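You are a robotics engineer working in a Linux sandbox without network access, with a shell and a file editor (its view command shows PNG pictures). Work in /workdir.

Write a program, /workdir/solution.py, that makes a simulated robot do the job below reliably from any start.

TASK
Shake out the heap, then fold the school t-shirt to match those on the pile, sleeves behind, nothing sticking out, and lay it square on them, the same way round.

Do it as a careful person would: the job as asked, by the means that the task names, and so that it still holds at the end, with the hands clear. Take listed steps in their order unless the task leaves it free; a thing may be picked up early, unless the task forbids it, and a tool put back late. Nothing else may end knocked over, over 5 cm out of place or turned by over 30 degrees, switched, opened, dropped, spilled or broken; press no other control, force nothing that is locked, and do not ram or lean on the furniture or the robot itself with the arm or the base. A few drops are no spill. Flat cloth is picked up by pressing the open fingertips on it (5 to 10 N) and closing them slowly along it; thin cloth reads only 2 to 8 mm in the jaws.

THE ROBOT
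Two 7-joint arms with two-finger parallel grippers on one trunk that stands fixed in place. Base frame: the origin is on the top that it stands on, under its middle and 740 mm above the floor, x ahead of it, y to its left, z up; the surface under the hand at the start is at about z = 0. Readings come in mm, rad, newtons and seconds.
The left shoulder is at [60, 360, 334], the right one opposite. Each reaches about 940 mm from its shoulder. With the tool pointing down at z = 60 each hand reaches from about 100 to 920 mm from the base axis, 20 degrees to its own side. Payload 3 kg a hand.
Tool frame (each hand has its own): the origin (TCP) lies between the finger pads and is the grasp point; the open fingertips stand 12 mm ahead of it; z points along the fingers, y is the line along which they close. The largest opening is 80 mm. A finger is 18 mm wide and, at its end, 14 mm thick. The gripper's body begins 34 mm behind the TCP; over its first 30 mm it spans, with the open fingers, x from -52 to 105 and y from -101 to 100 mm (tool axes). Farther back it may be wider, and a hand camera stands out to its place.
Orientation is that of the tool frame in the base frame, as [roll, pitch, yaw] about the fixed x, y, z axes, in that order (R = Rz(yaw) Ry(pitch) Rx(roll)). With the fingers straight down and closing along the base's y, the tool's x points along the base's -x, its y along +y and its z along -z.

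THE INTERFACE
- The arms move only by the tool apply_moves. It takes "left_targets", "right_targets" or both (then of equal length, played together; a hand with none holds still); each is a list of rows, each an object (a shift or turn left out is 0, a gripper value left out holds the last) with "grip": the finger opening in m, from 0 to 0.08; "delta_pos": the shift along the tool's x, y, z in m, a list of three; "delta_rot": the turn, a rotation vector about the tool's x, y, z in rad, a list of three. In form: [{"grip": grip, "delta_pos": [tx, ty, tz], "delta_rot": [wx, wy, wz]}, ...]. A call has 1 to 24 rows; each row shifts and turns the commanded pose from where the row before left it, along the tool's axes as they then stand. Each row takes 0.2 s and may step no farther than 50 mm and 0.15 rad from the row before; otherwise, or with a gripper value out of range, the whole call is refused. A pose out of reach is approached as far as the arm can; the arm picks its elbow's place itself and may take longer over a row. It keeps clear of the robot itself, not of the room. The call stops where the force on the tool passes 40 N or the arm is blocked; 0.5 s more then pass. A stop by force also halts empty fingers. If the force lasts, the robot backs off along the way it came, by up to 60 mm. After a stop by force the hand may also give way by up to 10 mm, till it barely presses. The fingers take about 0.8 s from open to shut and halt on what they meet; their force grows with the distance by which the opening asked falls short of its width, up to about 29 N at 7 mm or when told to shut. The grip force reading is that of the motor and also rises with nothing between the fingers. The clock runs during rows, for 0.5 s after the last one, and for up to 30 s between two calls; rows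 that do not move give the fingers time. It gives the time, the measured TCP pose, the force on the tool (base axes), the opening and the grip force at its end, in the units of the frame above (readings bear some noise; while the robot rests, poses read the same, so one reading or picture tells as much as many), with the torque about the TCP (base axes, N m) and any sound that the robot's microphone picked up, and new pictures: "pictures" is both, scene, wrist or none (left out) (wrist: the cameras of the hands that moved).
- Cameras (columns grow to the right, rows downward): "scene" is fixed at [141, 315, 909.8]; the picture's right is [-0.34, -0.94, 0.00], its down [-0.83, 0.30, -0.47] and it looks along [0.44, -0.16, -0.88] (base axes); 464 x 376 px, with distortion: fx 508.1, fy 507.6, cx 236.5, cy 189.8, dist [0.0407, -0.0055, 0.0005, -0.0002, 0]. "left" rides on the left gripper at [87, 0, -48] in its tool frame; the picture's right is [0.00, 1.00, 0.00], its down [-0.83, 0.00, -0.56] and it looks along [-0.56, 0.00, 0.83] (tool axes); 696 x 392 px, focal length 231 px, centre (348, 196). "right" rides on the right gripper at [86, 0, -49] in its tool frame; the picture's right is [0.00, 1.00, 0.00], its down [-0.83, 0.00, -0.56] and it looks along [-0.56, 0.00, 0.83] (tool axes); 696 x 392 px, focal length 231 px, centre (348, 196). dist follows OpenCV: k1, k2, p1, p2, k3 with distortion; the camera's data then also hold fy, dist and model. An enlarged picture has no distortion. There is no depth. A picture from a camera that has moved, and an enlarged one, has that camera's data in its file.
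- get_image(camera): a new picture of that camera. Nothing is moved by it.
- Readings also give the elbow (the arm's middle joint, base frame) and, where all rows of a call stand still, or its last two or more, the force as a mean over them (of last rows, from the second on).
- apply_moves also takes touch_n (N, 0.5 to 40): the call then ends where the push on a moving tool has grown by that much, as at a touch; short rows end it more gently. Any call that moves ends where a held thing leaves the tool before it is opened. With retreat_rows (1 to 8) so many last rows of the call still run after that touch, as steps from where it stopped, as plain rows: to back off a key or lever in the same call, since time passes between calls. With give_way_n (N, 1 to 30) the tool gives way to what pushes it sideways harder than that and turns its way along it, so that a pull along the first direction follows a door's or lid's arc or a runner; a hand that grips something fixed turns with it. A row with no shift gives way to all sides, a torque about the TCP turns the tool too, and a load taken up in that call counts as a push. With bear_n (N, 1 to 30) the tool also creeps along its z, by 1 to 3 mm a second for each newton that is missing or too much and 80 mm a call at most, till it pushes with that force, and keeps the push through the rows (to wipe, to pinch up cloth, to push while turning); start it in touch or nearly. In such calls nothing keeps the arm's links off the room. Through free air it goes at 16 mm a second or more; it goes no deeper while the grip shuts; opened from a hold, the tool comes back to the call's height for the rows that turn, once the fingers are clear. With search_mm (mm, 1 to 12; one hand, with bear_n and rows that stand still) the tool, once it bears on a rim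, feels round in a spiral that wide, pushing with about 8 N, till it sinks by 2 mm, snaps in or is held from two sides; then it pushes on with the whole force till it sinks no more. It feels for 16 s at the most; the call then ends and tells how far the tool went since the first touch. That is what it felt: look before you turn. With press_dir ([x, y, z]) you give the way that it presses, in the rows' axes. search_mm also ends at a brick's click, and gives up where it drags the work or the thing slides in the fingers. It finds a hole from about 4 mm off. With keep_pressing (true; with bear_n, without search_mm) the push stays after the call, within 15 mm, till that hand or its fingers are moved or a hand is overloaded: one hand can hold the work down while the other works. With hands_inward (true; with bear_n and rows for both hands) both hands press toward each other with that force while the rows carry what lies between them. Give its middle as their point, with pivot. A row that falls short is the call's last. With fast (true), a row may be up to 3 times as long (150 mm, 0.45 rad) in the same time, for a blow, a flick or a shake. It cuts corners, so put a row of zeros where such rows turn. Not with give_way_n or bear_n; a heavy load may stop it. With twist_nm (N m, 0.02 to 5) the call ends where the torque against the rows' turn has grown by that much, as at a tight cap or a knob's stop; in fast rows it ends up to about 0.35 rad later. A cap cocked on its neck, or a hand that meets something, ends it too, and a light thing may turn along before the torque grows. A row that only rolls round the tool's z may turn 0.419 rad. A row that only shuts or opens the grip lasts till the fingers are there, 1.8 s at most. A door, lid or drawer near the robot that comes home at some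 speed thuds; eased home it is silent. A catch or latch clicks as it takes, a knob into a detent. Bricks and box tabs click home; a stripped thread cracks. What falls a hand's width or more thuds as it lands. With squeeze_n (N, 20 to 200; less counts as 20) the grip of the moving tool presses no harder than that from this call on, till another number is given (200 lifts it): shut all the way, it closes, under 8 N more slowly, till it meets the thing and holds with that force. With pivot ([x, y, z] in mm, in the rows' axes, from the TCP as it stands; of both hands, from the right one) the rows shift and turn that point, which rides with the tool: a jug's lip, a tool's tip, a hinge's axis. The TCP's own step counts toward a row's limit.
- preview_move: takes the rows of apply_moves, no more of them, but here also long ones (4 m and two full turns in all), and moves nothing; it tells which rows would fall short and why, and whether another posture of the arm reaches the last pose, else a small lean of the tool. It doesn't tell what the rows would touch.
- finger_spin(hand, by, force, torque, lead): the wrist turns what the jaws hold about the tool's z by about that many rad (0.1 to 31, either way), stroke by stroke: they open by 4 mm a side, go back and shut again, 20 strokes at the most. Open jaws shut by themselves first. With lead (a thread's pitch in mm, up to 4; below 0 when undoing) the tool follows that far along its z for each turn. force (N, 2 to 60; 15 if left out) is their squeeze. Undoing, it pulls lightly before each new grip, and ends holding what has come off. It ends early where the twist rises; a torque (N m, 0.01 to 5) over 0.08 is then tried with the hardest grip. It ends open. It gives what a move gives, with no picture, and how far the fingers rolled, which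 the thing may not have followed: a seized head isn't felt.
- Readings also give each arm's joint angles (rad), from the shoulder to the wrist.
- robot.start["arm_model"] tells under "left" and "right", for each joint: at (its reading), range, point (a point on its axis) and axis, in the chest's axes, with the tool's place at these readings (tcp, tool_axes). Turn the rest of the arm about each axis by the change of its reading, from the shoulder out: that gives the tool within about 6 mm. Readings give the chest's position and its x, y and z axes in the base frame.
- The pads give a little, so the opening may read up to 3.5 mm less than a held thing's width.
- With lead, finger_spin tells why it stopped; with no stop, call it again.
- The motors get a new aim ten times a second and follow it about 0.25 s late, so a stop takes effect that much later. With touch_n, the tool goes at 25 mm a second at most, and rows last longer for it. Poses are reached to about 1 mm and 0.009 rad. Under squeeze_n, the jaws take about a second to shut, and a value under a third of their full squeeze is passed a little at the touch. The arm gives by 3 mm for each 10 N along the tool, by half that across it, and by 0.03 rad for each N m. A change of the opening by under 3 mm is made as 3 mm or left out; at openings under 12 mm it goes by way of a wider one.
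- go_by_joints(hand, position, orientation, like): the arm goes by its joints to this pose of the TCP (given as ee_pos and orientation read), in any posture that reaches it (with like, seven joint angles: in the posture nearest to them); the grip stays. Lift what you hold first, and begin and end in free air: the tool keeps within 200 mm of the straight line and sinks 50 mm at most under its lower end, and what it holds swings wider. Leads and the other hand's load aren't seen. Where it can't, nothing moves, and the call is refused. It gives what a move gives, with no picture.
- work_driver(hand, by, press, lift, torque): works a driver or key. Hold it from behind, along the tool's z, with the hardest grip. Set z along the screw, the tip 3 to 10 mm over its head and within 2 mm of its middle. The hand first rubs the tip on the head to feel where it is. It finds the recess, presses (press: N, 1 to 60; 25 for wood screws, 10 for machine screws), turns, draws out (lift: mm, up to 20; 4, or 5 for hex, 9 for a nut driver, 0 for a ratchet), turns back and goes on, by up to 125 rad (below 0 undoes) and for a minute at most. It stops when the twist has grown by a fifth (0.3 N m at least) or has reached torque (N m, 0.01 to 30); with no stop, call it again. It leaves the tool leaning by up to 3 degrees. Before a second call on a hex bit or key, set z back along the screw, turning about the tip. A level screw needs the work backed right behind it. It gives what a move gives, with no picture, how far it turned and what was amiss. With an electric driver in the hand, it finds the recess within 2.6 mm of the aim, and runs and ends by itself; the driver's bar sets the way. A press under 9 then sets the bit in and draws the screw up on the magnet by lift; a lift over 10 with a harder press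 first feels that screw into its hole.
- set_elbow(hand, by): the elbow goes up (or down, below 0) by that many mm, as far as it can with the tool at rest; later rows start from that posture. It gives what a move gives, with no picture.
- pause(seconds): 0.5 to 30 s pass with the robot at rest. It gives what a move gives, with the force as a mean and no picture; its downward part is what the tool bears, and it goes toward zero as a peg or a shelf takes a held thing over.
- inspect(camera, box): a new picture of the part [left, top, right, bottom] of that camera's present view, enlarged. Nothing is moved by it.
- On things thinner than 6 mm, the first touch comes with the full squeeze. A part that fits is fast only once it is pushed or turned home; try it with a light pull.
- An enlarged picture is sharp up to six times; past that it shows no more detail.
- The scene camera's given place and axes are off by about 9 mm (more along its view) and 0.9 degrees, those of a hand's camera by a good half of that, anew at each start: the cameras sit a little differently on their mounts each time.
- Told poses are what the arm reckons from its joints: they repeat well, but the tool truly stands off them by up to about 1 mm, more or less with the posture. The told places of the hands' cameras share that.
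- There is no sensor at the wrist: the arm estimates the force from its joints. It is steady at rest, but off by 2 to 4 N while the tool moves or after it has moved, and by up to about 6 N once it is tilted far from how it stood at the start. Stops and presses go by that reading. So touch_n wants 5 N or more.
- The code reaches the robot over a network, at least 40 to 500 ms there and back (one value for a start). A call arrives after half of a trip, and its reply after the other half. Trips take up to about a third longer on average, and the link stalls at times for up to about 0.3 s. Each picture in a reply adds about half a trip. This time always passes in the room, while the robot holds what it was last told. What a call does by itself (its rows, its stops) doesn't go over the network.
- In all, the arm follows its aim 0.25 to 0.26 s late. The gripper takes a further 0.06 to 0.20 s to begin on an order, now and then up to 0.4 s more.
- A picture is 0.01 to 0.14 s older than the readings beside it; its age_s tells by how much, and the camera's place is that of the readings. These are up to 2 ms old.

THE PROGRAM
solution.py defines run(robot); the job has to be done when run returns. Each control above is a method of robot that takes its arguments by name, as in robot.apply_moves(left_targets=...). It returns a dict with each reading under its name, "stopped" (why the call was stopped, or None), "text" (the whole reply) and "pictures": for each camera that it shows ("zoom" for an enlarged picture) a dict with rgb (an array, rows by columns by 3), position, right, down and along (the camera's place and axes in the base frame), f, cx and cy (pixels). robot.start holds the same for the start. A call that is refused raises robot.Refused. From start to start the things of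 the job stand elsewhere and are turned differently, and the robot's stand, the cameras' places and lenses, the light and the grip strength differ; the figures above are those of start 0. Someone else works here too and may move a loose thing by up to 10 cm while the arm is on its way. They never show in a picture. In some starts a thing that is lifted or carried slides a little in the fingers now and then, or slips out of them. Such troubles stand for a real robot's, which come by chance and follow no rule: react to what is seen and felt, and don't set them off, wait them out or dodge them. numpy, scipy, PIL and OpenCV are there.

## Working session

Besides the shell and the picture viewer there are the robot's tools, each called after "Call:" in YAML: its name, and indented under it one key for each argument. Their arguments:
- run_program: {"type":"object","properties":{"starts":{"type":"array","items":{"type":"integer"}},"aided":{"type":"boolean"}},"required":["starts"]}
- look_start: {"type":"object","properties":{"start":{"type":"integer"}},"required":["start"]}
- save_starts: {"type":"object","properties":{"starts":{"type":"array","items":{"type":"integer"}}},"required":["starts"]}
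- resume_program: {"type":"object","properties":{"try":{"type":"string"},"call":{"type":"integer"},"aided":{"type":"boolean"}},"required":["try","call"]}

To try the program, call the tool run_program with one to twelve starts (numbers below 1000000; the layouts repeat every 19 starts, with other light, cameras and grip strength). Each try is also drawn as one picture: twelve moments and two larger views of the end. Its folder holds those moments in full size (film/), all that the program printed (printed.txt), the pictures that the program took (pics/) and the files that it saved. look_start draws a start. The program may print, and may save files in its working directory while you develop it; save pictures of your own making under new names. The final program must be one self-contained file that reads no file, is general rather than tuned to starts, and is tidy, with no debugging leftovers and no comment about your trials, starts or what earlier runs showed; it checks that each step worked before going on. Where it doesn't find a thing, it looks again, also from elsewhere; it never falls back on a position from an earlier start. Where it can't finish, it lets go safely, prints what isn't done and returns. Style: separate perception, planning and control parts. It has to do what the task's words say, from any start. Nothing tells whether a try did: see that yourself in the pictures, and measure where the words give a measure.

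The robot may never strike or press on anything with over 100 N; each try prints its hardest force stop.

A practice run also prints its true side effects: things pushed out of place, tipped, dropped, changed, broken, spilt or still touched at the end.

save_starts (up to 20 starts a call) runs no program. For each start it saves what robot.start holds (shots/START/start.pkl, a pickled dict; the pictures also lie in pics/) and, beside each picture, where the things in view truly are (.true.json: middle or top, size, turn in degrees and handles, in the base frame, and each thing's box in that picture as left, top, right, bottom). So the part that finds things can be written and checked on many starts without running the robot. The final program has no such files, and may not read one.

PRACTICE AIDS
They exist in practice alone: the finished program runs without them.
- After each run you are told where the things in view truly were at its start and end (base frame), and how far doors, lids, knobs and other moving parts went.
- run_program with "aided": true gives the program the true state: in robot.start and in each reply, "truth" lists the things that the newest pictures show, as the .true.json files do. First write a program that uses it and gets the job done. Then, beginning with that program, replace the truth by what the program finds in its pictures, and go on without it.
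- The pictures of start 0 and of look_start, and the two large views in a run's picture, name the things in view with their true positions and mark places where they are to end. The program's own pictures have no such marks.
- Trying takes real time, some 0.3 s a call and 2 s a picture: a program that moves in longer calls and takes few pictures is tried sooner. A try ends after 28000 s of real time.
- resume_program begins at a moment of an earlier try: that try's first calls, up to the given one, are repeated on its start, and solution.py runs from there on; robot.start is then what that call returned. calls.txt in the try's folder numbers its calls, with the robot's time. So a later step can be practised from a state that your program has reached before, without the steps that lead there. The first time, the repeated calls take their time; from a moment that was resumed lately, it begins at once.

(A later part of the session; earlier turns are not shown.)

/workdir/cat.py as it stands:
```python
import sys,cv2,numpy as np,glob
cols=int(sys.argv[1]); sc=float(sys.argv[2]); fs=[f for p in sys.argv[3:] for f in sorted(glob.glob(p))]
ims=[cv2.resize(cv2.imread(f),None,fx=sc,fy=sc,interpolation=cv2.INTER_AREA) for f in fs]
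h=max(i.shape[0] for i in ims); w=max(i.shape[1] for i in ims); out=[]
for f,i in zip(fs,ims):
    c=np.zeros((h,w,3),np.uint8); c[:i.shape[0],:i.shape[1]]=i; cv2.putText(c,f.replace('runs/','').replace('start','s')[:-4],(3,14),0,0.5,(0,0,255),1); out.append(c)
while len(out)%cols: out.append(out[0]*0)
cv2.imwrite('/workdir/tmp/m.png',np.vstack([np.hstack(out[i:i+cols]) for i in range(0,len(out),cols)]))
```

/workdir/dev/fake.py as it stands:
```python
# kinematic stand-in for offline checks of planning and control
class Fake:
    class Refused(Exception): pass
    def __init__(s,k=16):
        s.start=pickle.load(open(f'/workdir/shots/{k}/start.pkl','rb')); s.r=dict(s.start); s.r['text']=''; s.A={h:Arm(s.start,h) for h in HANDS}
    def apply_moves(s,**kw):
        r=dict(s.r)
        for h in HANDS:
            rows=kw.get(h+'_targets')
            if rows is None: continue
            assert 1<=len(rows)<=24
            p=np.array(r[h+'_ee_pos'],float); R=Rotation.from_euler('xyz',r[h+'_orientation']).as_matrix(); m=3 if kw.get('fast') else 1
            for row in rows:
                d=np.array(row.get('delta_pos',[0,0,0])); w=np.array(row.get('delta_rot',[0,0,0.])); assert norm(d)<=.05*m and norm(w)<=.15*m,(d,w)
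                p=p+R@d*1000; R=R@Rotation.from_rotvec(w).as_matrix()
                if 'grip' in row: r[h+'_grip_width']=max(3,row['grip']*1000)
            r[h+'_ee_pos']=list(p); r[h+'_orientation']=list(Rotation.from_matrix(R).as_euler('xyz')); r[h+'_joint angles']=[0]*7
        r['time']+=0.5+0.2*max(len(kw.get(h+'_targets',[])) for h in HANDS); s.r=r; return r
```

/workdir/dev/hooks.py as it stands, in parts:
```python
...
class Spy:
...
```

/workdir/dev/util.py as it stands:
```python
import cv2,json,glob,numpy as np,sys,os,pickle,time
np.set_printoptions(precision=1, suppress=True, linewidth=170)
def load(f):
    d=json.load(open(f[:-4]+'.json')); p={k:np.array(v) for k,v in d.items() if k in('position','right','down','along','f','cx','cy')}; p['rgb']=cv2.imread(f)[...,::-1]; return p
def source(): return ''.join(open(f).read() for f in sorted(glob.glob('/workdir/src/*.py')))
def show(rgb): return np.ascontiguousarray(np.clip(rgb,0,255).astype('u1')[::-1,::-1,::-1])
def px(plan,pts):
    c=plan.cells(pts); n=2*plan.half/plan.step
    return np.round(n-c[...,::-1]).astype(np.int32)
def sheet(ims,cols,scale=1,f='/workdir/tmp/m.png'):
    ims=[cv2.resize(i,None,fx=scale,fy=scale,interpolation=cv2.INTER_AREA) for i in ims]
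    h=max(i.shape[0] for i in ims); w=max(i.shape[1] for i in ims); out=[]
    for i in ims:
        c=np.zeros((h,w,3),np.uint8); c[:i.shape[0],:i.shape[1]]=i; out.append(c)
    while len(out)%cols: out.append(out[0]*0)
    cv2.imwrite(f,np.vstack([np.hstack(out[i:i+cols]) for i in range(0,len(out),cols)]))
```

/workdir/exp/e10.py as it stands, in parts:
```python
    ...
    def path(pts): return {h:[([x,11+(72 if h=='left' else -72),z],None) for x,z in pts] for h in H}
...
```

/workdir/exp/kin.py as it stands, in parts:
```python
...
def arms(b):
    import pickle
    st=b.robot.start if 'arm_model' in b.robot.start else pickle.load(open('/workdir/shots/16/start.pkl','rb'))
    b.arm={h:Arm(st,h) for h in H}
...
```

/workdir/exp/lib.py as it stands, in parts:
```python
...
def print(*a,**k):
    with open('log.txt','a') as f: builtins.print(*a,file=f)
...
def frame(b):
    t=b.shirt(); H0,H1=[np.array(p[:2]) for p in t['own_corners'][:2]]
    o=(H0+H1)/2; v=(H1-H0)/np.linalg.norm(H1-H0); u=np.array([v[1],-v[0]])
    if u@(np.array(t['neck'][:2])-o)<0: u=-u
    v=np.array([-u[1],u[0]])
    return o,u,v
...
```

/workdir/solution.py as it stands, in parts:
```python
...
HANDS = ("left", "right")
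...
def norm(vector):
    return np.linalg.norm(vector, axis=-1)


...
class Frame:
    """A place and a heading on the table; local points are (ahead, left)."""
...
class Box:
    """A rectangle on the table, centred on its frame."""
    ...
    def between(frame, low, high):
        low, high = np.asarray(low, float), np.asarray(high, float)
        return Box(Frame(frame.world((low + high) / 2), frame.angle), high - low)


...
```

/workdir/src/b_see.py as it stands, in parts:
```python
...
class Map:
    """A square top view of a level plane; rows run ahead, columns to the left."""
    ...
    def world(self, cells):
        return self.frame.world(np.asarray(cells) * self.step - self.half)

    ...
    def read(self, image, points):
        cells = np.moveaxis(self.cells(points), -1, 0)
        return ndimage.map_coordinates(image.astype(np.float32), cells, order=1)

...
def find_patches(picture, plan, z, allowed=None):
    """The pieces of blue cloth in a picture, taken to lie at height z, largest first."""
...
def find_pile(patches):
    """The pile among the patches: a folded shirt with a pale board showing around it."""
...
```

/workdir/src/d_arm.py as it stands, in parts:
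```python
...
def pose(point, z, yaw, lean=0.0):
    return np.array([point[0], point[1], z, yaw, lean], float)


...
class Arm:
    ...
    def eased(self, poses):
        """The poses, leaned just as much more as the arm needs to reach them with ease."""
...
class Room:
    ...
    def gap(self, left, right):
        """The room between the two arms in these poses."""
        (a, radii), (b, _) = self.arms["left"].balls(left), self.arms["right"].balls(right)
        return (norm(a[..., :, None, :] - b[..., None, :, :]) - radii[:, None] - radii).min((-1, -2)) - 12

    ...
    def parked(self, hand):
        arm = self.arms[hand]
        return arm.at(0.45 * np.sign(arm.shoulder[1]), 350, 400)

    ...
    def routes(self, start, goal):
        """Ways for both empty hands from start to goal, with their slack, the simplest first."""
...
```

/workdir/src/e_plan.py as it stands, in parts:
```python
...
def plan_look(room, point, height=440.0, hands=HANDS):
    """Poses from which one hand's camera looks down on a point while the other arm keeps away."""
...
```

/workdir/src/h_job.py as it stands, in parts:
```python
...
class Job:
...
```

View /workdir/tmp/m.png

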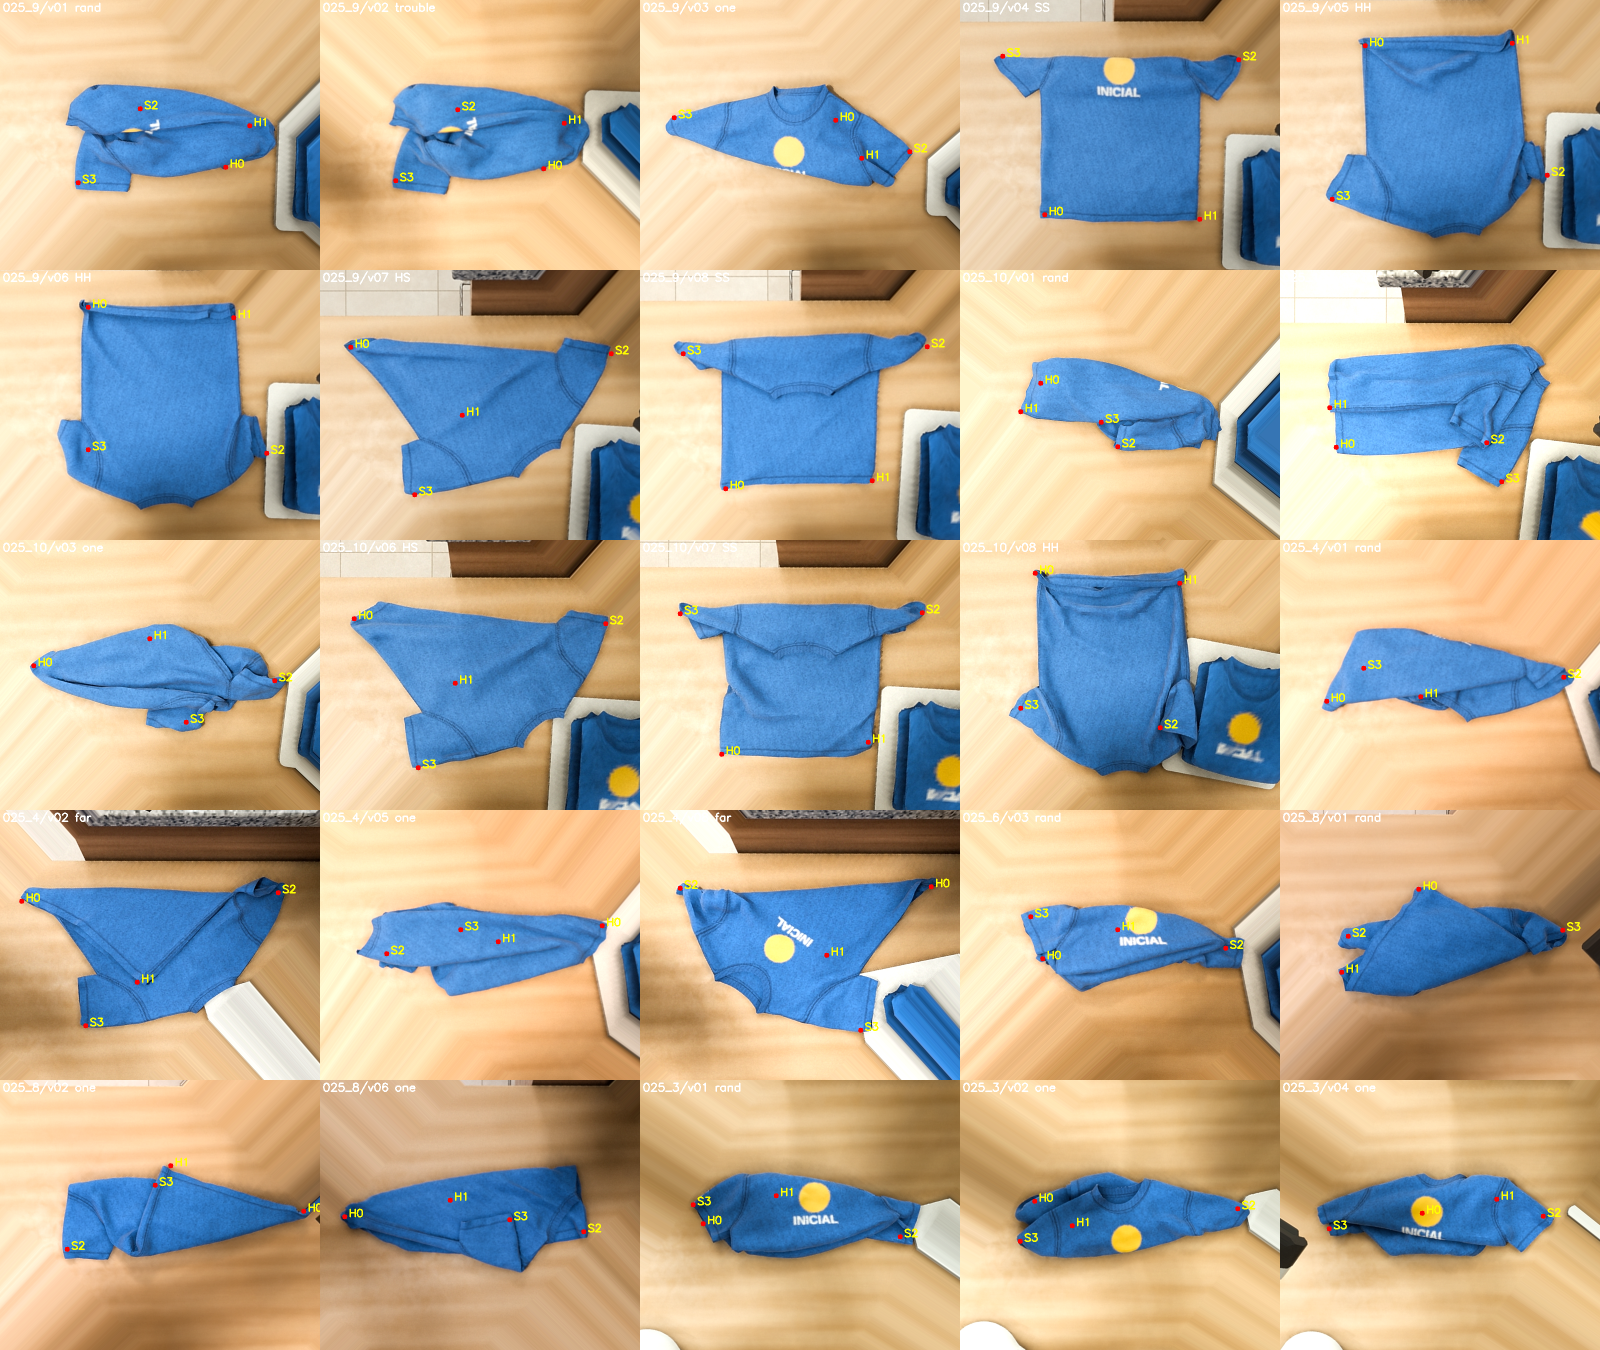

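```bash
cd /workdir; cat > tmp/t2.py <<'E'
exec(open('/workdir/dev/util.py').read()); exec(source()); exec(open('dev/hooks.py').read()); exec(open('dev/fake.py').read())
log=print
job=Job(Spy(Fake())); room=job.room
def test(tab,pile,start,goal):
    room.table=Box.between(Frame(np.zeros(2),0),*tab); room.pile=Box(Frame(np.array(pile),-0.2),np.array([215,180.]))
    if not isinstance(goal,dict): goal=plan_look(room,np.array(goal))[1]
    for slack,paths in room.routes(start,goal):
        e={h:room.arms[h].eased(paths[h]) for h in HANDS}
        print(round(slack),'gap',room.gap(e['left'],e['right']).min().round(),[room.slack(h,e[h]).min().round() for h in HANDS])
    print()
test(([-150,-560],[657,568]),[306,-312.],dict(left=pose((374,513),401,.45),right=pose((398,339),130,1.57)),[400,50.])
test(([-80,-665],[708,463]),[338,-404.],dict(left=pose((625,247),130,0),right=pose((627,-243),130,0)),[450,0.])
test(([-150,-765],[670,390]),[293,-495.],dict(left=pose((370,139),126,0),right=room.parked('right')),[400,-50.])
for h in HANDS: print(room.slack(h,room.parked(h)))
E
python3 tmp/t2.py
```

```text
-41 gap 66.0 [np.float64(60.0), np.float64(-30.0)]
-70 gap -59.0 [np.float64(60.0), np.float64(-30.0)]
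-41 gap 66.0 [np.float64(60.0), np.float64(-30.0)]
-41 gap 66.0 [np.float64(60.0), np.float64(-30.0)]
-41 gap 65.0 [np.float64(59.0), np.float64(-30.0)]
-41 gap 65.0 [np.float64(59.0), np.float64(-30.0)]
-41 gap 65.0 [np.float64(59.0), np.float64(-30.0)]
-41 gap 66.0 [np.float64(59.0), np.float64(-30.0)]
-41 gap 66.0 [np.float64(59.0), np.float64(-30.0)]

2 gap 270.0 [np.float64(13.0), np.float64(13.0)]
2 gap 87.0 [np.float64(13.0), np.float64(13.0)]
2 gap 270.0 [np.float64(13.0), np.float64(13.0)]
2 gap 270.0 [np.float64(13.0), np.float64(13.0)]
-44 gap 270.0 [np.float64(-33.0), np.float64(13.0)]
-44 gap 270.0 [np.float64(-33.0), np.float64(13.0)]
-44 gap 270.0 [np.float64(-33.0), np.float64(13.0)]
-44 gap 270.0 [np.float64(-33.0), np.float64(13.0)]
-44 gap 270.0 [np.float64(-33.0), np.float64(13.0)]

-46 gap 318.0 [np.float64(-35.0), np.float64(91.0)]
-46 gap 318.0 [np.float64(-35.0), np.float64(91.0)]
-46 gap 83.0 [np.float64(-35.0), np.float64(91.0)]
-46 gap 318.0 [np.float64(-35.0), np.float64(91.0)]
-46 gap 318.0 [np.float64(-35.0), np.float64(91.0)]
-46 gap 318.0 [np.float64(-35.0), np.float64(91.0)]
-46 gap 318.0 [np.float64(-35.0), np.float64(91.0)]
-46 gap 318.0 [np.float64(-35.0), np.float64(91.0)]
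-46 gap 318.0 [np.float64(-35.0), np.float64(91.0)]

33.98272282986426
91.08489627232106
```

```bash
cd /workdir; ls -t exp; cat exp/lib.py | head -120; for f in $(ls -t exp/e*.py | head -7); do echo "=== $f"; cat $f; done | cut -c1-260 | head -220
```

```text
e12.py
e11.py
e10.py
kin.py
lib.py
e9.py
e8.py
e7.py
e6.py
e5.py
e4.py
e3.py
e2.py
e1.py
import numpy as np, pickle, time, cv2, os
from scipy.spatial.transform import Rotation as Rot, Slerp
np.set_printoptions(precision=1, suppress=True, linewidth=160)
H=('left','right')
import builtins, traceback
def print(*a,**k):
    with open('log.txt','a') as f: builtins.print(*a,file=f)
def Rz(a): return Rot.from_euler('z',a).as_matrix()
def Ry(a): return Rot.from_euler('y',a).as_matrix()
def Rx(a): return Rot.from_euler('x',a).as_matrix()
def down(yaw=0.0, pitch=0.0, roll=0.0):
    return Rz(yaw) @ np.diag([-1.,1,-1]) @ Ry(pitch) @ Rx(roll)
class Bot:
    def __init__(s, robot):
        s.robot=robot; s.r=robot.start; s.t0=time.time(); s.n=0; s.truth=robot.start.get('truth')
    def pose(s,h):
        return np.array(s.r[h+'_ee_pos'],float), Rot.from_euler('xyz', s.r[h+'_orientation']).as_matrix()
    def shirt(s):
        for t in s.truth or []:
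            if 'own_corners' in t: return t
    def log(s,tag,hs):
        r=s.r
        print(f"#{s.n} {tag} t={r['time']:.1f} real={time.time()-s.t0:.0f}", *[f"{h[0]}:{np.array(r[h+'_ee_pos'])} F{np.array(r[h+'_wrist_force'])} w{r[h+'_grip_width']}" for h in hs], r['stopped'] or '', *[l for l in r['text'].split('\n') if 'approach' in l or 'short' in l or 'near' in l], flush=True)
    def call(s,tag='',**kw):
        s.r=s.robot.apply_moves(**kw); s.n+=1
        if s.r.get('truth'): s.truth=s.r['truth']
        s.log(tag,[h for h in H if h+'_targets' in kw])
        return s.r
    def play(s, paths, tag='', pictures=None, **opt):
        n=len(next(iter(paths.values())))
        for i0 in range(0,n,24):
            kw={}
            for h,path in paths.items():
                p,R=s.pose(h); rows=[]
                for (p1,R1,g) in path[i0:i0+24]:
                    lim=149 if opt.get('fast') else 49.5
                    if np.linalg.norm(p1-p)>lim: p1=p+(p1-p)*lim/np.linalg.norm(p1-p)
                    w=Rot.from_matrix(R.T@R1).as_rotvec(); lim*=0.003
                    if np.linalg.norm(w)>lim: R1=R@Rot.from_rotvec(w*lim/np.linalg.norm(w)).as_matrix()
                    row={'delta_pos':list(R.T@(p1-p)/1000),'delta_rot':list(Rot.from_matrix(R.T@R1).as_rotvec())}
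                    if g is not None: row['grip']=g/1000
                    rows.append(row); p,R=p1,R1
                kw[h+'_targets']=rows
            if pictures and i0+24>=n: kw['pictures']=pictures
            s.call(tag,**kw,**opt)
            if s.r['stopped']: break
        return s.r
    def go(s, tag='', step=45., astep=0.13, n=1, pictures=None, opt={}, **goals):
        # goals: hand=(p,R,grip) or list of those
        goals={h:(g if isinstance(g,list) else [g]) for h,g in goals.items()}
        cur={h:s.pose(h) for h in goals}; paths={h:[] for h in goals}
        for k in range(len(next(iter(goals.values())))):
            m=n; tg={}
            for h in goals:
                g=tuple(goals[h][k])+(None,None)
                p1=cur[h][0] if g[0] is None else np.array(g[0],float); R1=cur[h][1] if g[1] is None else g[1]
                tg[h]=(p1,R1,g[2])
                m=max(m,int(np.ceil(np.linalg.norm(p1-cur[h][0])/step)),int(np.ceil(Rot.from_matrix(cur[h][1].T@R1).magnitude()/astep)))
            for h in goals:
                p0,R0=cur[h]; p1,R1,g=tg[h]; w=Rot.from_matrix(R0.T@R1).as_rotvec()
                paths[h]+=[(p0+(p1-p0)*i/m,R0@Rot.from_rotvec(w*i/m).as_matrix(),g) for i in range(1,m+1)]
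                cur[h]=(p1,R1)
        return s.play(paths,tag,pictures,**opt)
    def grip(s,tag='grip',pictures=None,**g):
        kw={h+'_targets':[{'grip':v/1000}] for h,v in g.items()}
        if pictures: kw['pictures']=pictures
        return s.call(tag,**kw)
    def pic(s,c):
        r=s.robot.get_image(camera=c); s.n+=1
        if r.get('truth'): s.truth=r['truth']
        return r['pictures'][c]
    def show(s):
        t=s.shirt()
        if t: print('   shirt',t['own_corners'],'neck',t['neck'],'open',t['lies_open'],'top',t['top_z'],'c',t['centre'])
def pinch(b,h,xy,yaw,w=40,z0=17,n=7,steps=4,zs=110,pictures=None):
    b.go('over',**{h:[([xy[0],xy[1],zs],down(yaw),w),([xy[0],xy[1],z0],down(yaw),w)]})
    b.call('close',**{h+'_targets':[{'grip':w/1000}]*3+[{'grip':w*(1-(i+1)/steps)/1000} for i in range(steps)]+[{'grip':0}]*1},bear_n=n,**({'pictures':pictures} if pictures else {}))
def wrap(a,c=0,per=2*np.pi): return (a-c+per/2)%per-per/2+c
def arc(h,r,a0,a1,z,pitch,n=None):
    s=np.array([60,360 if h=='left' else -360]); n=n or int(abs(a1-a0)/0.3)+1
    return [([s[0]+r*np.cos(a),s[1]+r*np.sin(a),z],down(a,pitch)) for a in np.linspace(a0,a1,n+1)[1:]]
def pinch2(b,g,w=36,z0=16,n=7,steps=4,zs=110,pictures=None):
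    # g: hand -> (xy, R)
    b.go('over',**{h:[([xy[0],xy[1],zs],R,w),([xy[0],xy[1],z0],R,w)] for h,(xy,R) in g.items()})
    rows=[{'grip':w/1000}]*2+[{'grip':w*(1-(i+1)/steps)/1000,'delta_pos':[1e-4*(-1)**i,0,0]} for i in range(steps)]+[{'grip':0,'delta_pos':[0,0,0]}]*2
    b.call('close',**{h+'_targets':rows for h in g},bear_n=n,**({'pictures':pictures} if pictures else {}))
def ortho(p,x0=0,x1=750,y0=-450,y1=450,res=1.0,z=2):
    X,Y=np.meshgrid(np.arange(x1,x0,-res),np.arange(y1,y0,-res),indexing='ij')
    d=np.stack([X,Y,X*0+z],-1)-p['position']; w=d@p['along']
    u=p['cx']+p['f']*(d@p['right'])/w; v=p['cy']+p['f']*(d@p['down'])/w
    return cv2.remap(np.ascontiguousarray(p['rgb'][...,::-1]),u.astype('f4'),v.astype('f4'),cv2.INTER_LINEAR)
def top(b,name,c=(400,0),h='right',z=420,other=True):
    o='left' if h=='right' else 'right'; sg=1 if h=='right' else -1
    g={h:([c[0]+130,c[1],z],down(0,0.6),80)}
    if other: g[o]=([380,sg*480,350],down(0,0),80)
    b.go('look',**g,pictures='wrist'); b.show()
    cv2.imwrite(name+'.png',ortho(b.r['pictures'][h],c[0]-330,c[0]+330,c[1]-400,c[1]+400))
def P(xy,z): return np.array([xy[0],xy[1],z],float)
def fold(b,g,ends,zend=24,k=0.85,n=10,tag='fold',zmax=400):
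    paths={}
    for h in g:
        p0,R=b.pose(h); e=P(ends[h],zend); r=np.linalg.norm((e-p0)[:2])/2
        paths[h]=[(p0+(e-p0)*(1-np.cos(a))/2+[0,0,min(zmax,k*r)*np.sin(a)],R,None) for a in np.linspace(0,np.pi,n+1)[1:]]
    b.play(paths,tag)
def release(b,hs,w=34,up=120):
    b.call('open',**{h+'_targets':[{'grip':w/1000}] for h in hs})
    b.go('up',**{h:(b.pose(h)[0]+[0,0,up],None) for h in hs},n=4)
def frame(b):
    t=b.shirt(); H0,H1=[np.array(p[:2]) for p in t['own_corners'][:2]]
    o=(H0+H1)/2; v=(H1-H0)/np.linalg.norm(H1-H0); u=np.array([v[1],-v[0]])
    if u@(np.array(t['neck'][:2])-o)<0: u=-u
    v=np.array([-u[1],u[0]])
    return o,u,v
def sidefold(b,o,u,v,s,f=92,B=(305,195)):
    A=(22,149); pts=[A,B]; w=[o+u*p[0]+v*s*p[1] for p in pts]; e=[o+u*p[0]+v*s*(2*f-p[1]) for p in pts]
    own='left' if s*v[1]>0 else 'right'; oth='right' if own=='left' else 'left'
    far=int(w[1][0]>w[0][0]); a=wrap(np.arctan2(u[1],u[0]),0,np.pi)
    b.go('mid',**{own:(P(w[far],170),down(a)),oth:(P(w[1-far],170),down(a))})
    g={own:(w[far],down(a)),oth:(w[1-far],down(a))}
    pinch2(b,g,zs=100); b.show()
=== exp/e12.py
def run(robot):
    b=Bot(robot); arms(b); V=variant()
    p,R=b.pose('right'); p=p[:2]; a0=0.69
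    pts=[((400,-90),26),((385,-180),26),((375,-250),40),((368,-310),90),((365,-360),110),((355,-420),110),((335,-500),100),((305,-595),90)]
    path=[]; a=a0
    for q,z in pts:
        q=np.array(q,float); dl=np.linalg.norm(q-p); t=np.arctan2(*(p-q)[::-1]); a=t+2*np.arctan(np.tan((a-t)/2)*np.exp(-dl/150)); p=q
        path.append((P(q,z),Rz(a-a0)@R))
    b.go('drag',right=path[:-4],step=25); b.show(); b.pic('right')
    b.go('drag',right=path[-4:-2],step=20); b.show(); b.pic('right')
    b.go('drag',right=path[-2:],step=20); b.show(); b.pic('right')
    release(b,['right'],w=50)
    top(b,'o5',(330,-380))
=== exp/e11.py
def run(robot):
    b=Bot(robot); arms(b); V=variant()
    X=np.array([1.,0]); Y=np.array([0,1.])
    b.go('cam',left=([470,330,170],down(-np.pi/2,-0.45)))
    if V==0: e,d,R,kw=np.array([383,10.]),X,down(np.pi/2),dict(w=50,inside=36,keep=0.3); L=205
    if V==1: e,d,R,kw=np.array([403,10.]),Y,down(0),dict(w=36,inside=18,keep=0); L=205
    if V==2: d=np.array([.77,.64]); e,R,kw=np.array([386,-88.]),down(np.pi/2+0.69),dict(w=54,inside=44,keep=0.3); L=270
    jgo(b,'right',P(e,160),R)
    scoop(b,{'right':(e,d,R)},z0=26,**kw); b.show()
    u=d if V==2 else X
    p=b.pose('right')[0][:2]
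    b.go('lift',right=[(P(p+u*10,100),None),(P(p+u*70,L),None),(P(p+u*130,L+70),None)],n=3); b.pic('left'); b.pic('right'); b.show()
    q=p+u*190
    b.go('lay',right=[(P(q,L+50),None),(P(q-u*30,L),None),(P(q-u*140,L/2),None),(P(q-u*(L+40),36),None)],n=3); b.pic('left'); b.show()
    release(b,['right'],w=50)
    top(b,'o5',(400,0)); rect(b,'pack',(400,0))
=== exp/e10.py
def run(robot):
    b=Bot(robot); arms(b)
    c=np.array([426.3,12.1]); L=403; u=np.array([1.,0.017]); v=np.array([-u[1],u[0]]); a=0.017
    e=c-u*(L/2-22)
    g={'left':(e+v*72,u,down(a-np.pi/2)),'right':(e-v*72,u,down(a+np.pi/2))}
    jgo(b,'right',P(e-v*110+u*30,200),g['right'][2]); jgo(b,'left',P(e+v*110+u*30,200),g['left'][2])
    scoop(b,g,z0=20,w=44,inside=30,keep=0.5); b.show()
    def path(pts): return {h:[([x,11+(72 if h=='left' else -72),z],None) for x,z in pts] for h in H}
    b.go('drag',**path([(255,35),(175,40)])); b.show()
    x0,x1=175,562
    b.go('over',**path([((x0+x1)/2-(x1-x0)/2*np.cos(t),34+160*np.sin(t)) for t in np.linspace(0,np.pi,13)[1:]]),n=1,step=40,pictures='wrist'); b.show()
    release(b,H,w=40); b.go('apart',left=([450,130,250],None),right=([450,-130,250],None))
    top(b,'o4',(400,0)); rect(b,'pack',(400,0))
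=== exp/e9.py
def run(robot):
    b=Bot(robot); V=variant()
    toflat(b)
    o,u,v=frame(b)
    sidefold(b,o,u,v,1); top(b,'o2',(400,0))
    o2,u,v2=o,u,v
    sidefold(b,o,u,v,-1); top(b,'o3',(400,0))
    halffold(b); top(b,'o4',(400,0))
    c,L,W,u=rect(b,'pack',(300,0)); v=np.array([-u[1],u[0]]); a=np.arctan2(u[1],u[0])
    two,end,kw=[(0,-1,dict(w=60,inside=48,keep=0)),(0,-1,dict(w=70,inside=58,keep=-1,tilt=0.2)),(0,-1,dict(w=66,inside=85,keep=0)),
     (0,1,dict(w=60,inside=48,keep=0)),(0,1,dict(w=70,inside=58,keep=-1,tilt=0.2)),
     (1,-1,dict(w=60,inside=48,keep=0)),(1,-1,dict(w=70,inside=58,keep=-1,tilt=0.2)),(1,-1,dict(w=66,inside=85,keep=0))][V%8]
    e=c+end*u*L/2
    if two:
        g={'left':(e+v*68,-end*u,down(a-np.pi/2)),'right':(e-v*68,-end*u,down(a+np.pi/2))}; ys={'left':68,'right':-68}
        b.go('mid',left=([300,130,200],g['left'][2]),right=([300,-130,200],g['right'][2]))
    else:
        g={'right':(e-(end*u*12 if end<0 else 0),-end*u,down(a+np.pi/2))}; ys={'right':0}
        b.go('mid',right=(P(e,200),g['right'][2]),left=([380,400,230],down(-np.pi/2,-0.3)))
    scoop(b,g,z0=26,steps=7,n=8,**kw); b.show()
    def path(pts): return {h:[([x,ys[h],z],down(np.pi/2*(-1 if h=='left' else 1))) for x,z in pts] for h in g}
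    x=b.pose('right')[0][0]
    b.go('lift',**path([(x-end*40,110),(c[0]-end*60,300),(330 if end<0 else 520,300)]),n=3,pictures='both'); b.show(); b.pic('left')
    x=330 if end<0 else 520
    b.go('lay',**path([(x,215),(x-end*60,175),(x-end*150,105),(x-end*215,36)]),n=2); b.show()
    release(b,list(g),w=60)
    if two: b.go('apart',left=([500,130,250],None),right=([500,-130,250],None))
    top(b,'o5',(420,0))
    c,L,W,u=rect(b,'pack',(430,0))
=== exp/e8.py
def run(robot):
    b=Bot(robot); b.show()
    c,L,W,u=rect(b,'strip',(420,0)); hem=c-u*L/2
    R=down(np.pi/2)
    b.go('mid',right=(P(hem,170),R))
    scoop(b,{'right':(hem,u,R)},z0=17); b.show()
    p=b.pose('right')[0]
    b.go('drag',right=[(p+[0,0,10],None),(p+[-70,0,10],None)],n=2)
    fold(b,['right'],{'right':p[:2]-[70,0]+u*(L-50)},zend=38,k=0.7,n=14); b.show()
    b.pic('left')
    release(b,['right'])
    top(b,'o1',(420,0))
    c,L,W,u=rect(b,'pack',(460,0)); v=np.array([-u[1],u[0]])
    a=np.arctan2(u[1],u[0]); R=down(a)
    b.go('mid',right=(P(c-v*W/2,170),R),left=([450,400,250],down(-np.pi/2,-0.4)))
    scoop(b,{'right':(c-v*W/2,v,R)},w=60,inside=38,z0=24,steps=6,pictures='wrist'); b.show()
    p=b.pose('right')[0]
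    b.go('lift',right=[(p+[0,30,100],None),(p+[0,100,280],None)],n=4,pictures='wrist'); b.show(); b.pic('left')
    b.go('lay',right=[(P(c+[0,-100],190),None),(P(c+[0,-20],150),None),(P(c+[0,60],80),None),(P(c+[0,85],32),None)],n=2); b.show(); b.pic('left')
    release(b,['right'],w=50)
    top(b,'o2',(420,0))
    c,L,W,u=rect(b,'pack',(460,0))
=== exp/e7.py
def run(robot):
    b=Bot(robot); b.show()
    RL,RR=down(-np.pi/2),down(np.pi/2)
    b.go('mid',left=([560,170,200],RL),right=([560,-170,200],RR))
    pinch2(b,{'left':([622,118],RL),'right':([622,-110],RR)}); b.show()
    def both(pts): return dict(left=[([x,114,z],None) for x,z in pts],right=[([x,-114,z],None) for x,z in pts])
    b.go('lift',**both([(520,250),(350,450),(200,440)]),pictures='wrist'); b.show()
    b.go('lay',**both([(190,390),(300,310),(500,120),(600,24)])); b.show()
    release(b,H)
    top(b,'o1',(420,0))
    o,u,v=frame(b)
    sidefold(b,o,u,v,1)
    top(b,'o2',(420,0))
    sidefold(b,o,u,v,-1)
    top(b,'o3',(420,0))
=== exp/e6.py
def run(robot):
    b=Bot(robot); t=b.shirt(); b.show()
    H0,H1=[np.array(p[:2]) for t_ in [t] for p in t['own_corners'][:2]]
    pinch2(b,{'left':(H1+[12,-12],down(np.pi/4)),'right':(H0+[12,12],down(-np.pi/4))}); b.show()
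    yl,yr=146,-146
    b.go('lift',left=[([450,yl+30,250],None),([600,yl,480],None)],right=[([450,yr+30,250],None),([600,yr,480],None)]); b.show()
    b.go('lay',left=[([630,yl,400],None),([350,yl,100],None),([265,yl,22],None)],right=[([630,yr,400],None),([350,yr,100],None),([265,yr,22],None)]); b.show()
    b.grip(left=40,right=40)
    b.go('up',left=[([270,yl-10,70],None),([310,yl,150],None)],right=[([270,yr+10,70],None),([310,yr,150],None)])
    top(b,'o1',(450,0))
    t=b.shirt()
    S1,S0=[np.array(p[:2]) for p in t['own_corners'][2:]]
    b.go('mid',left=([500,220,250],down(0)),right=([500,-220,250],down(0)))
    pinch2(b,{'left':(S1+[-5,-5],down(0)),'right':(S0+[-5,5],down(0))}); b.show()
    b.go('pull',left=[([S1[0],S1[1]+10,50],None),([S1[0]+15,232,30],None)],right=[([S0[0],S0[1]-10,50],None),([S0[0]+15,-232,30],None)]); b.show()
    b.grip(left=40,right=40)
    b.go('up',left=([550,240,150],None),right=([550,-240,150],None))
    top(b,'o2',(450,0))
    z=robot.inspect(camera='right',box=[198,0,498,260]); cv2.imwrite('o3.png',ortho(z['pictures']['zoom'],200,750,-300,300,0.75))
```

```bash
cd /workdir; sed -n '120,220p' exp/lib.py | cut -c1-240; grep -n "def " exp/kin.py; ls runs/014_start35 runs/018_start35 runs/024*; python3 cat.py 5 0.45 runs/014_start35/o*.png runs/018_start35/o4.png runs/024*/o5.png
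```

```text
    pinch2(b,g,zs=100); b.show()
    fold(b,g,{own:e[far],oth:e[1-far]}); b.show()
    release(b,H)
from scipy import ndimage as ndi
def blue(bgr):
    f=cv2.GaussianBlur(bgr,(0,0),1).astype(float)
    return ndi.binary_fill_holes((f[...,0]>1.25*f[...,2]+6))
def rect(b,name,c,z=10):
    h='right'
    im=ortho(b.r['pictures'][h],c[0]-330,c[0]+330,c[1]-400,c[1]+400,z=z)
    lab,n=ndi.label(blue(im)); best=None
    for k in range(1,n+1):
        ii,jj=np.nonzero(lab==k)
        if len(ii)<8000: continue
        pts=np.c_[c[0]+330-ii,c[1]+400-jj].astype('f4'); d=np.linalg.norm(pts.mean(0)-c)
        if best is None or d<best[0]: best=(d,pts)
    (cx,cy),(w,hh),a=cv2.minAreaRect(best[1]); a=np.radians(a)
    if w<hh: w,hh,a=hh,w,a+np.pi/2
    a=wrap(a,0,np.pi); print('   rect',name,np.array([cx,cy,w,hh,np.degrees(a)]),'fill',round(len(best[1])/w/hh,3))
    return np.array([cx,cy]),w,hh,np.array([np.cos(a),np.sin(a)])
def scoop(b,g,w=40,inside=22,z0=20,n=6,steps=4,zs=100,tilt=0.0,keep=1.0,pictures=None):
    # g: hand -> (edge point, inward direction, R); the inner finger stands still
    goals={};rows={}
    for h,(e,d,R) in g.items():
        c=np.array(e)+np.array(d)*(inside-w/2); d3=P(d,0)
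        R=Rot.from_rotvec(np.cross(d3,[0,0,1])*tilt).as_matrix()@R
        goals[h]=[(P(c,zs),R,w),(P(c,z0),R,w)]
        sh=list(R.T@d3*keep*w/2/steps/1000+[1e-5,0,0])
        rows[h+'_targets']=[{'grip':w/1000}]*2+[{'grip':w*(1-(i+1)/steps)/1000,'delta_pos':sh} for i in range(steps)]+[{'grip':0,'delta_pos':[1e-5,0,0]}]*2
    b.go('over',**goals)
    b.call('close',**rows,bear_n=n,**({'pictures':pictures} if pictures else {}))
def variant():
    k=0
    while True:
        try: os.mkdir(f'/workdir/tmp/var{k}'); print('VARIANT',k); return k
        except FileExistsError: k+=1
def toflat(b):
    t=b.shirt(); s=np.array(t['own_corners'][2]); c=np.array(t['centre'])
    d=(c-s)[:2]; a=wrap(np.arctan2(d[1],d[0])-np.pi/2,0,np.pi)
    b.go('park',left=([300,620,420],down(0,0)),right=([480,0,300],down(a)))
    pinch2(b,{'right':(s[:2],down(a))},w=40)
    b.go('up',right=[([s[0]-50,s[1],300],None),([430,250,540],down()),([430,250,480],down())])
    b.go('strip',right=[([430,80,290],down()),([430,-230,40],down())],left=[([380,450,300],down()),([430,330,250],down())],pictures='wrist'); b.show()
    s=np.array(b.shirt()['own_corners'][3])
    pinch2(b,{'left':(s[:2]-[0,8],down())},w=40,z0=19); b.show()
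    def both(pts,y): return dict(left=[([x,y,z],None) for x,z in pts],right=[([x,-y,z],None) for x,z in pts])
    b.go('lift',**both([(430,250),(330,420)],205)); b.show()
    b.go('lay',**both([(270,340),(400,230),(600,25)],205)); b.show()
    release(b,H); top(b,'o0',(430,0))
    Hs=sorted([np.array(p[:2]) for p in b.shirt()['own_corners'][:2]],key=lambda p:-p[1])
    b.go('mid',left=([380,160,200],down(np.pi/4)),right=([380,-160,200],down(-np.pi/4)))
    pinch2(b,{'left':(Hs[0]+[12,-12],down(np.pi/4)),'right':(Hs[1]+[12,12],down(-np.pi/4))}); b.show()
    b.go('lift',**both([(370,230),(300,450),(160,450)],145)); b.show()
    b.go('lay',**both([(150,420),(220,375),(595,22)],145)); b.show()
    release(b,H); top(b,'o1',(400,0))
def sidefold(b,o,u,v,s,f=97,B=(300,198)):
    A=(22,158); pts=[A,B]; w=[o+u*p[0]+v*s*p[1] for p in pts]; e=[o+u*p[0]+v*s*(2*f-p[1]+22) for p in pts]
    own='left' if s*v[1]>0 else 'right'; oth='right' if own=='left' else 'left'
    far=int(w[1][0]>w[0][0]); a=wrap(np.arctan2(u[1],u[0]),0,np.pi)
    b.go('mid',**{own:(P(w[far],170),down(a)),oth:(P(w[1-far],170),down(a))})
    g={own:(w[far],-s*v,down(a)),oth:(w[1-far],-s*v,down(a))}
    scoop(b,g,z0=16,w=36,inside=24); b.show()
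    fold(b,g,{own:e[far],oth:e[1-far]}); b.show()
    release(b,H)
def halffold(b):
    c,L,W,u=rect(b,'strip',(400,0)); v=np.array([-u[1],u[0]]); a=np.arctan2(u[1],u[0]); hem=c+u*L/2
    g={'left':(hem+v*70,-u,down(a-np.pi/2)),'right':(hem-v*70,-u,down(a+np.pi/2))}
    b.go('mid',left=(P(hem+v*120-u*30,200),g['left'][2]),right=(P(hem-v*120-u*30,200),g['right'][2]))
    scoop(b,g,z0=18,w=40,inside=28); b.show()
    e=c-u*(L/2-32)
    fold(b,g,{'left':e+v*70,'right':e-v*70},zend=34,k=0.7,n=14); b.show()
    release(b,H); b.go('apart',left=([300,130,250],None),right=([300,-130,250],None))
2:    def __init__(s,start,h):
7:    def fk(s,q):
14:    def ik(s,p,R,q=None,pull=0.3,it=60):
31:def arms(b):
35:def jgo(b,h,p,R):
runs/014_start35:
calls.txt
film
film.png
log.txt
o0.png
o1.png
o2.png
o3.png
o4.png
o5.png
pics
printed.txt
solution.py

runs/018_start35:
calls.txt
film
film.png
log.txt
o4.png
pics
printed.txt
solution.py

runs/024_start35:
calls.txt
film
film.png
log.txt
o5.png
pics
printed.txt
solution.py
```

```bash
cd /workdir; python3 cat.py 4 0.5 runs/014_start35/o[0-3].png runs/018_start35/o4.png runs/023*/o5.png runs/024*/o5.png
```

```text
(no output)
```

View /workdir/tmp/m.png

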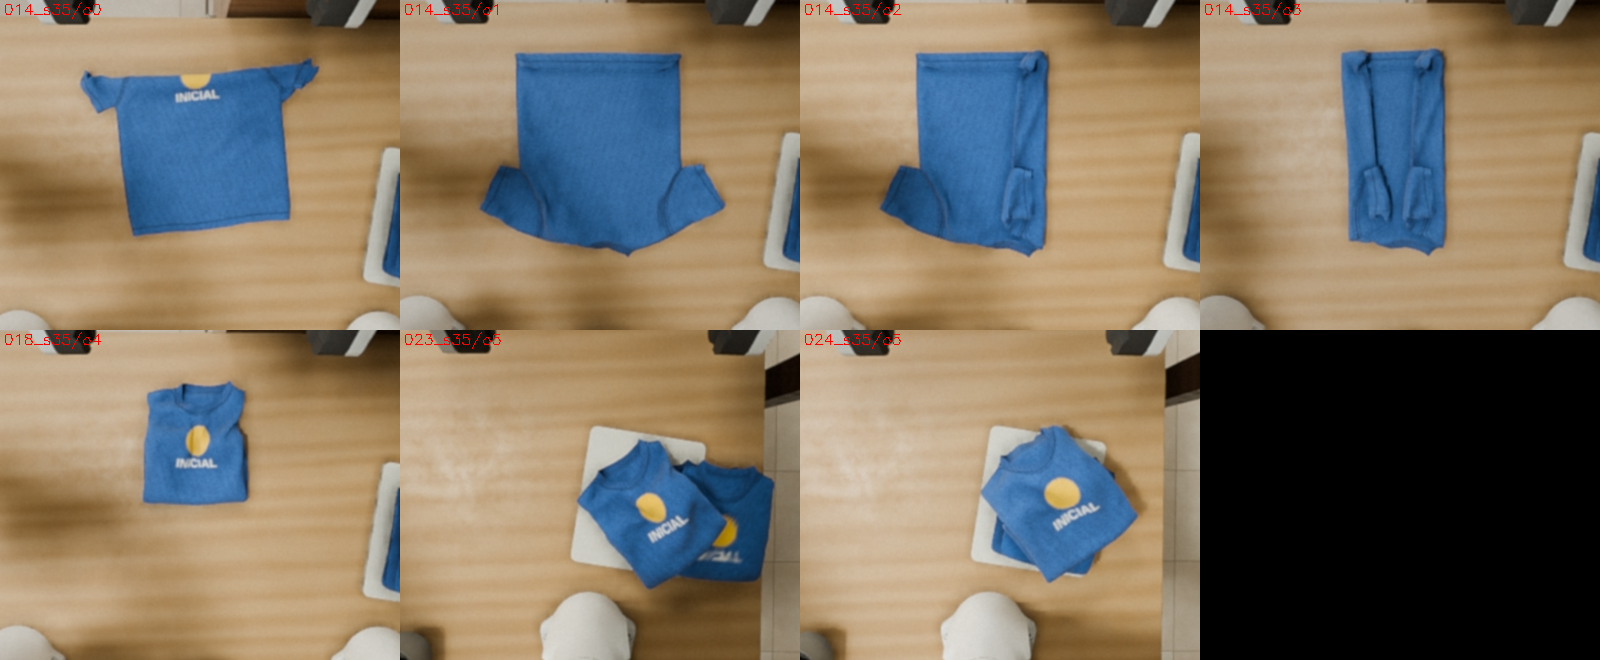

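```bash
cd /workdir; cat > tmp/t3.py <<'E'
exec(open('/workdir/dev/util.py').read()); exec(source())
import re
for d in sorted(glob.glob('runs/*_start*')):
    pass
res={}
for d in sorted(glob.glob('runs/*_start*')):
    k=int(d.split('start')[-1])%19
    if k in res: continue
    for f in sorted(glob.glob(d+'/pics/*.png'))[:14]:
        if 'scene' in f or not os.path.exists(f[:-4]+'.json'): continue
        try: p=load(f)
        except Exception: continue
        if 'position' not in p: continue
        b=find_pile(find_patches(p,Map(Frame(np.zeros(2),0.),1000,3),40))
        if b and b.frame.origin[1]<-200: res[k]=b; break
for k in sorted(res):
    b=res[k]; L=b.frame.world([92,70]); R=b.frame.world([92,-70])
    print(k,b.frame.origin,round(np.degrees(b.frame.angle)),L,round(norm(L-[60,360])),round(norm(R-[60,-360])))
pickle.dump({k:(b.frame.origin,b.frame.angle) for k,b in res.items()},open('tmp/piles.pkl','wb'))
E
python3 tmp/t3.py
```

```text
0 [ 297.8 -468.5] -10 [ 400.6 -415.6] 847 371
1 [-373.4 -485.8] -29 [-259.  -469.1] 888 451
2 [ 299.7 -300.3] -15 [ 406.7 -256.7] 707 312
3 [ 279.5 -310.9] 16 [ 348.7 -218.3] 646 327
4 [ 288.5 -294.8] 19 [ 352.6 -198.6] 631 340
5 [ 336.1 -374.5] -6 [ 434.8 -314.4] 772 372
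6 [ 340.9 -383.8] 11 [ 417.3 -297. ] 748 392
7 [ 304.7 -323.2] 6 [ 388.4 -243.5] 687 345
8 [ 294.4 -471.8] 25 [ 348.2 -369.5] 784 373
9 [ 340.2 -358.2] 0 [ 432.7 -288.8] 748 378
10 [ 317.8 -319.3] -5 [ 415.8 -258.2] 713 345
11 [-244.  -387.8] -73 [-150.4 -455.6] 842 370
12 [ 294.6 -486.8] -11 [ 398.6 -436.2] 865 377
13 [ 300.1 -348.1] -16 [ 407.7 -305.8] 751 320
14 [ 316.7 -432.5] -31 [ 431.6 -419.8] 864 349
16 [ 318.3 -446.3] -9 [ 419.9 -391.3] 833 379
17 [ 266.5 -507.7] -9 [ 368.3 -452.9] 869 368
18 [ 311.3 -422.1] 6 [ 395.5 -342.8] 779 371
```

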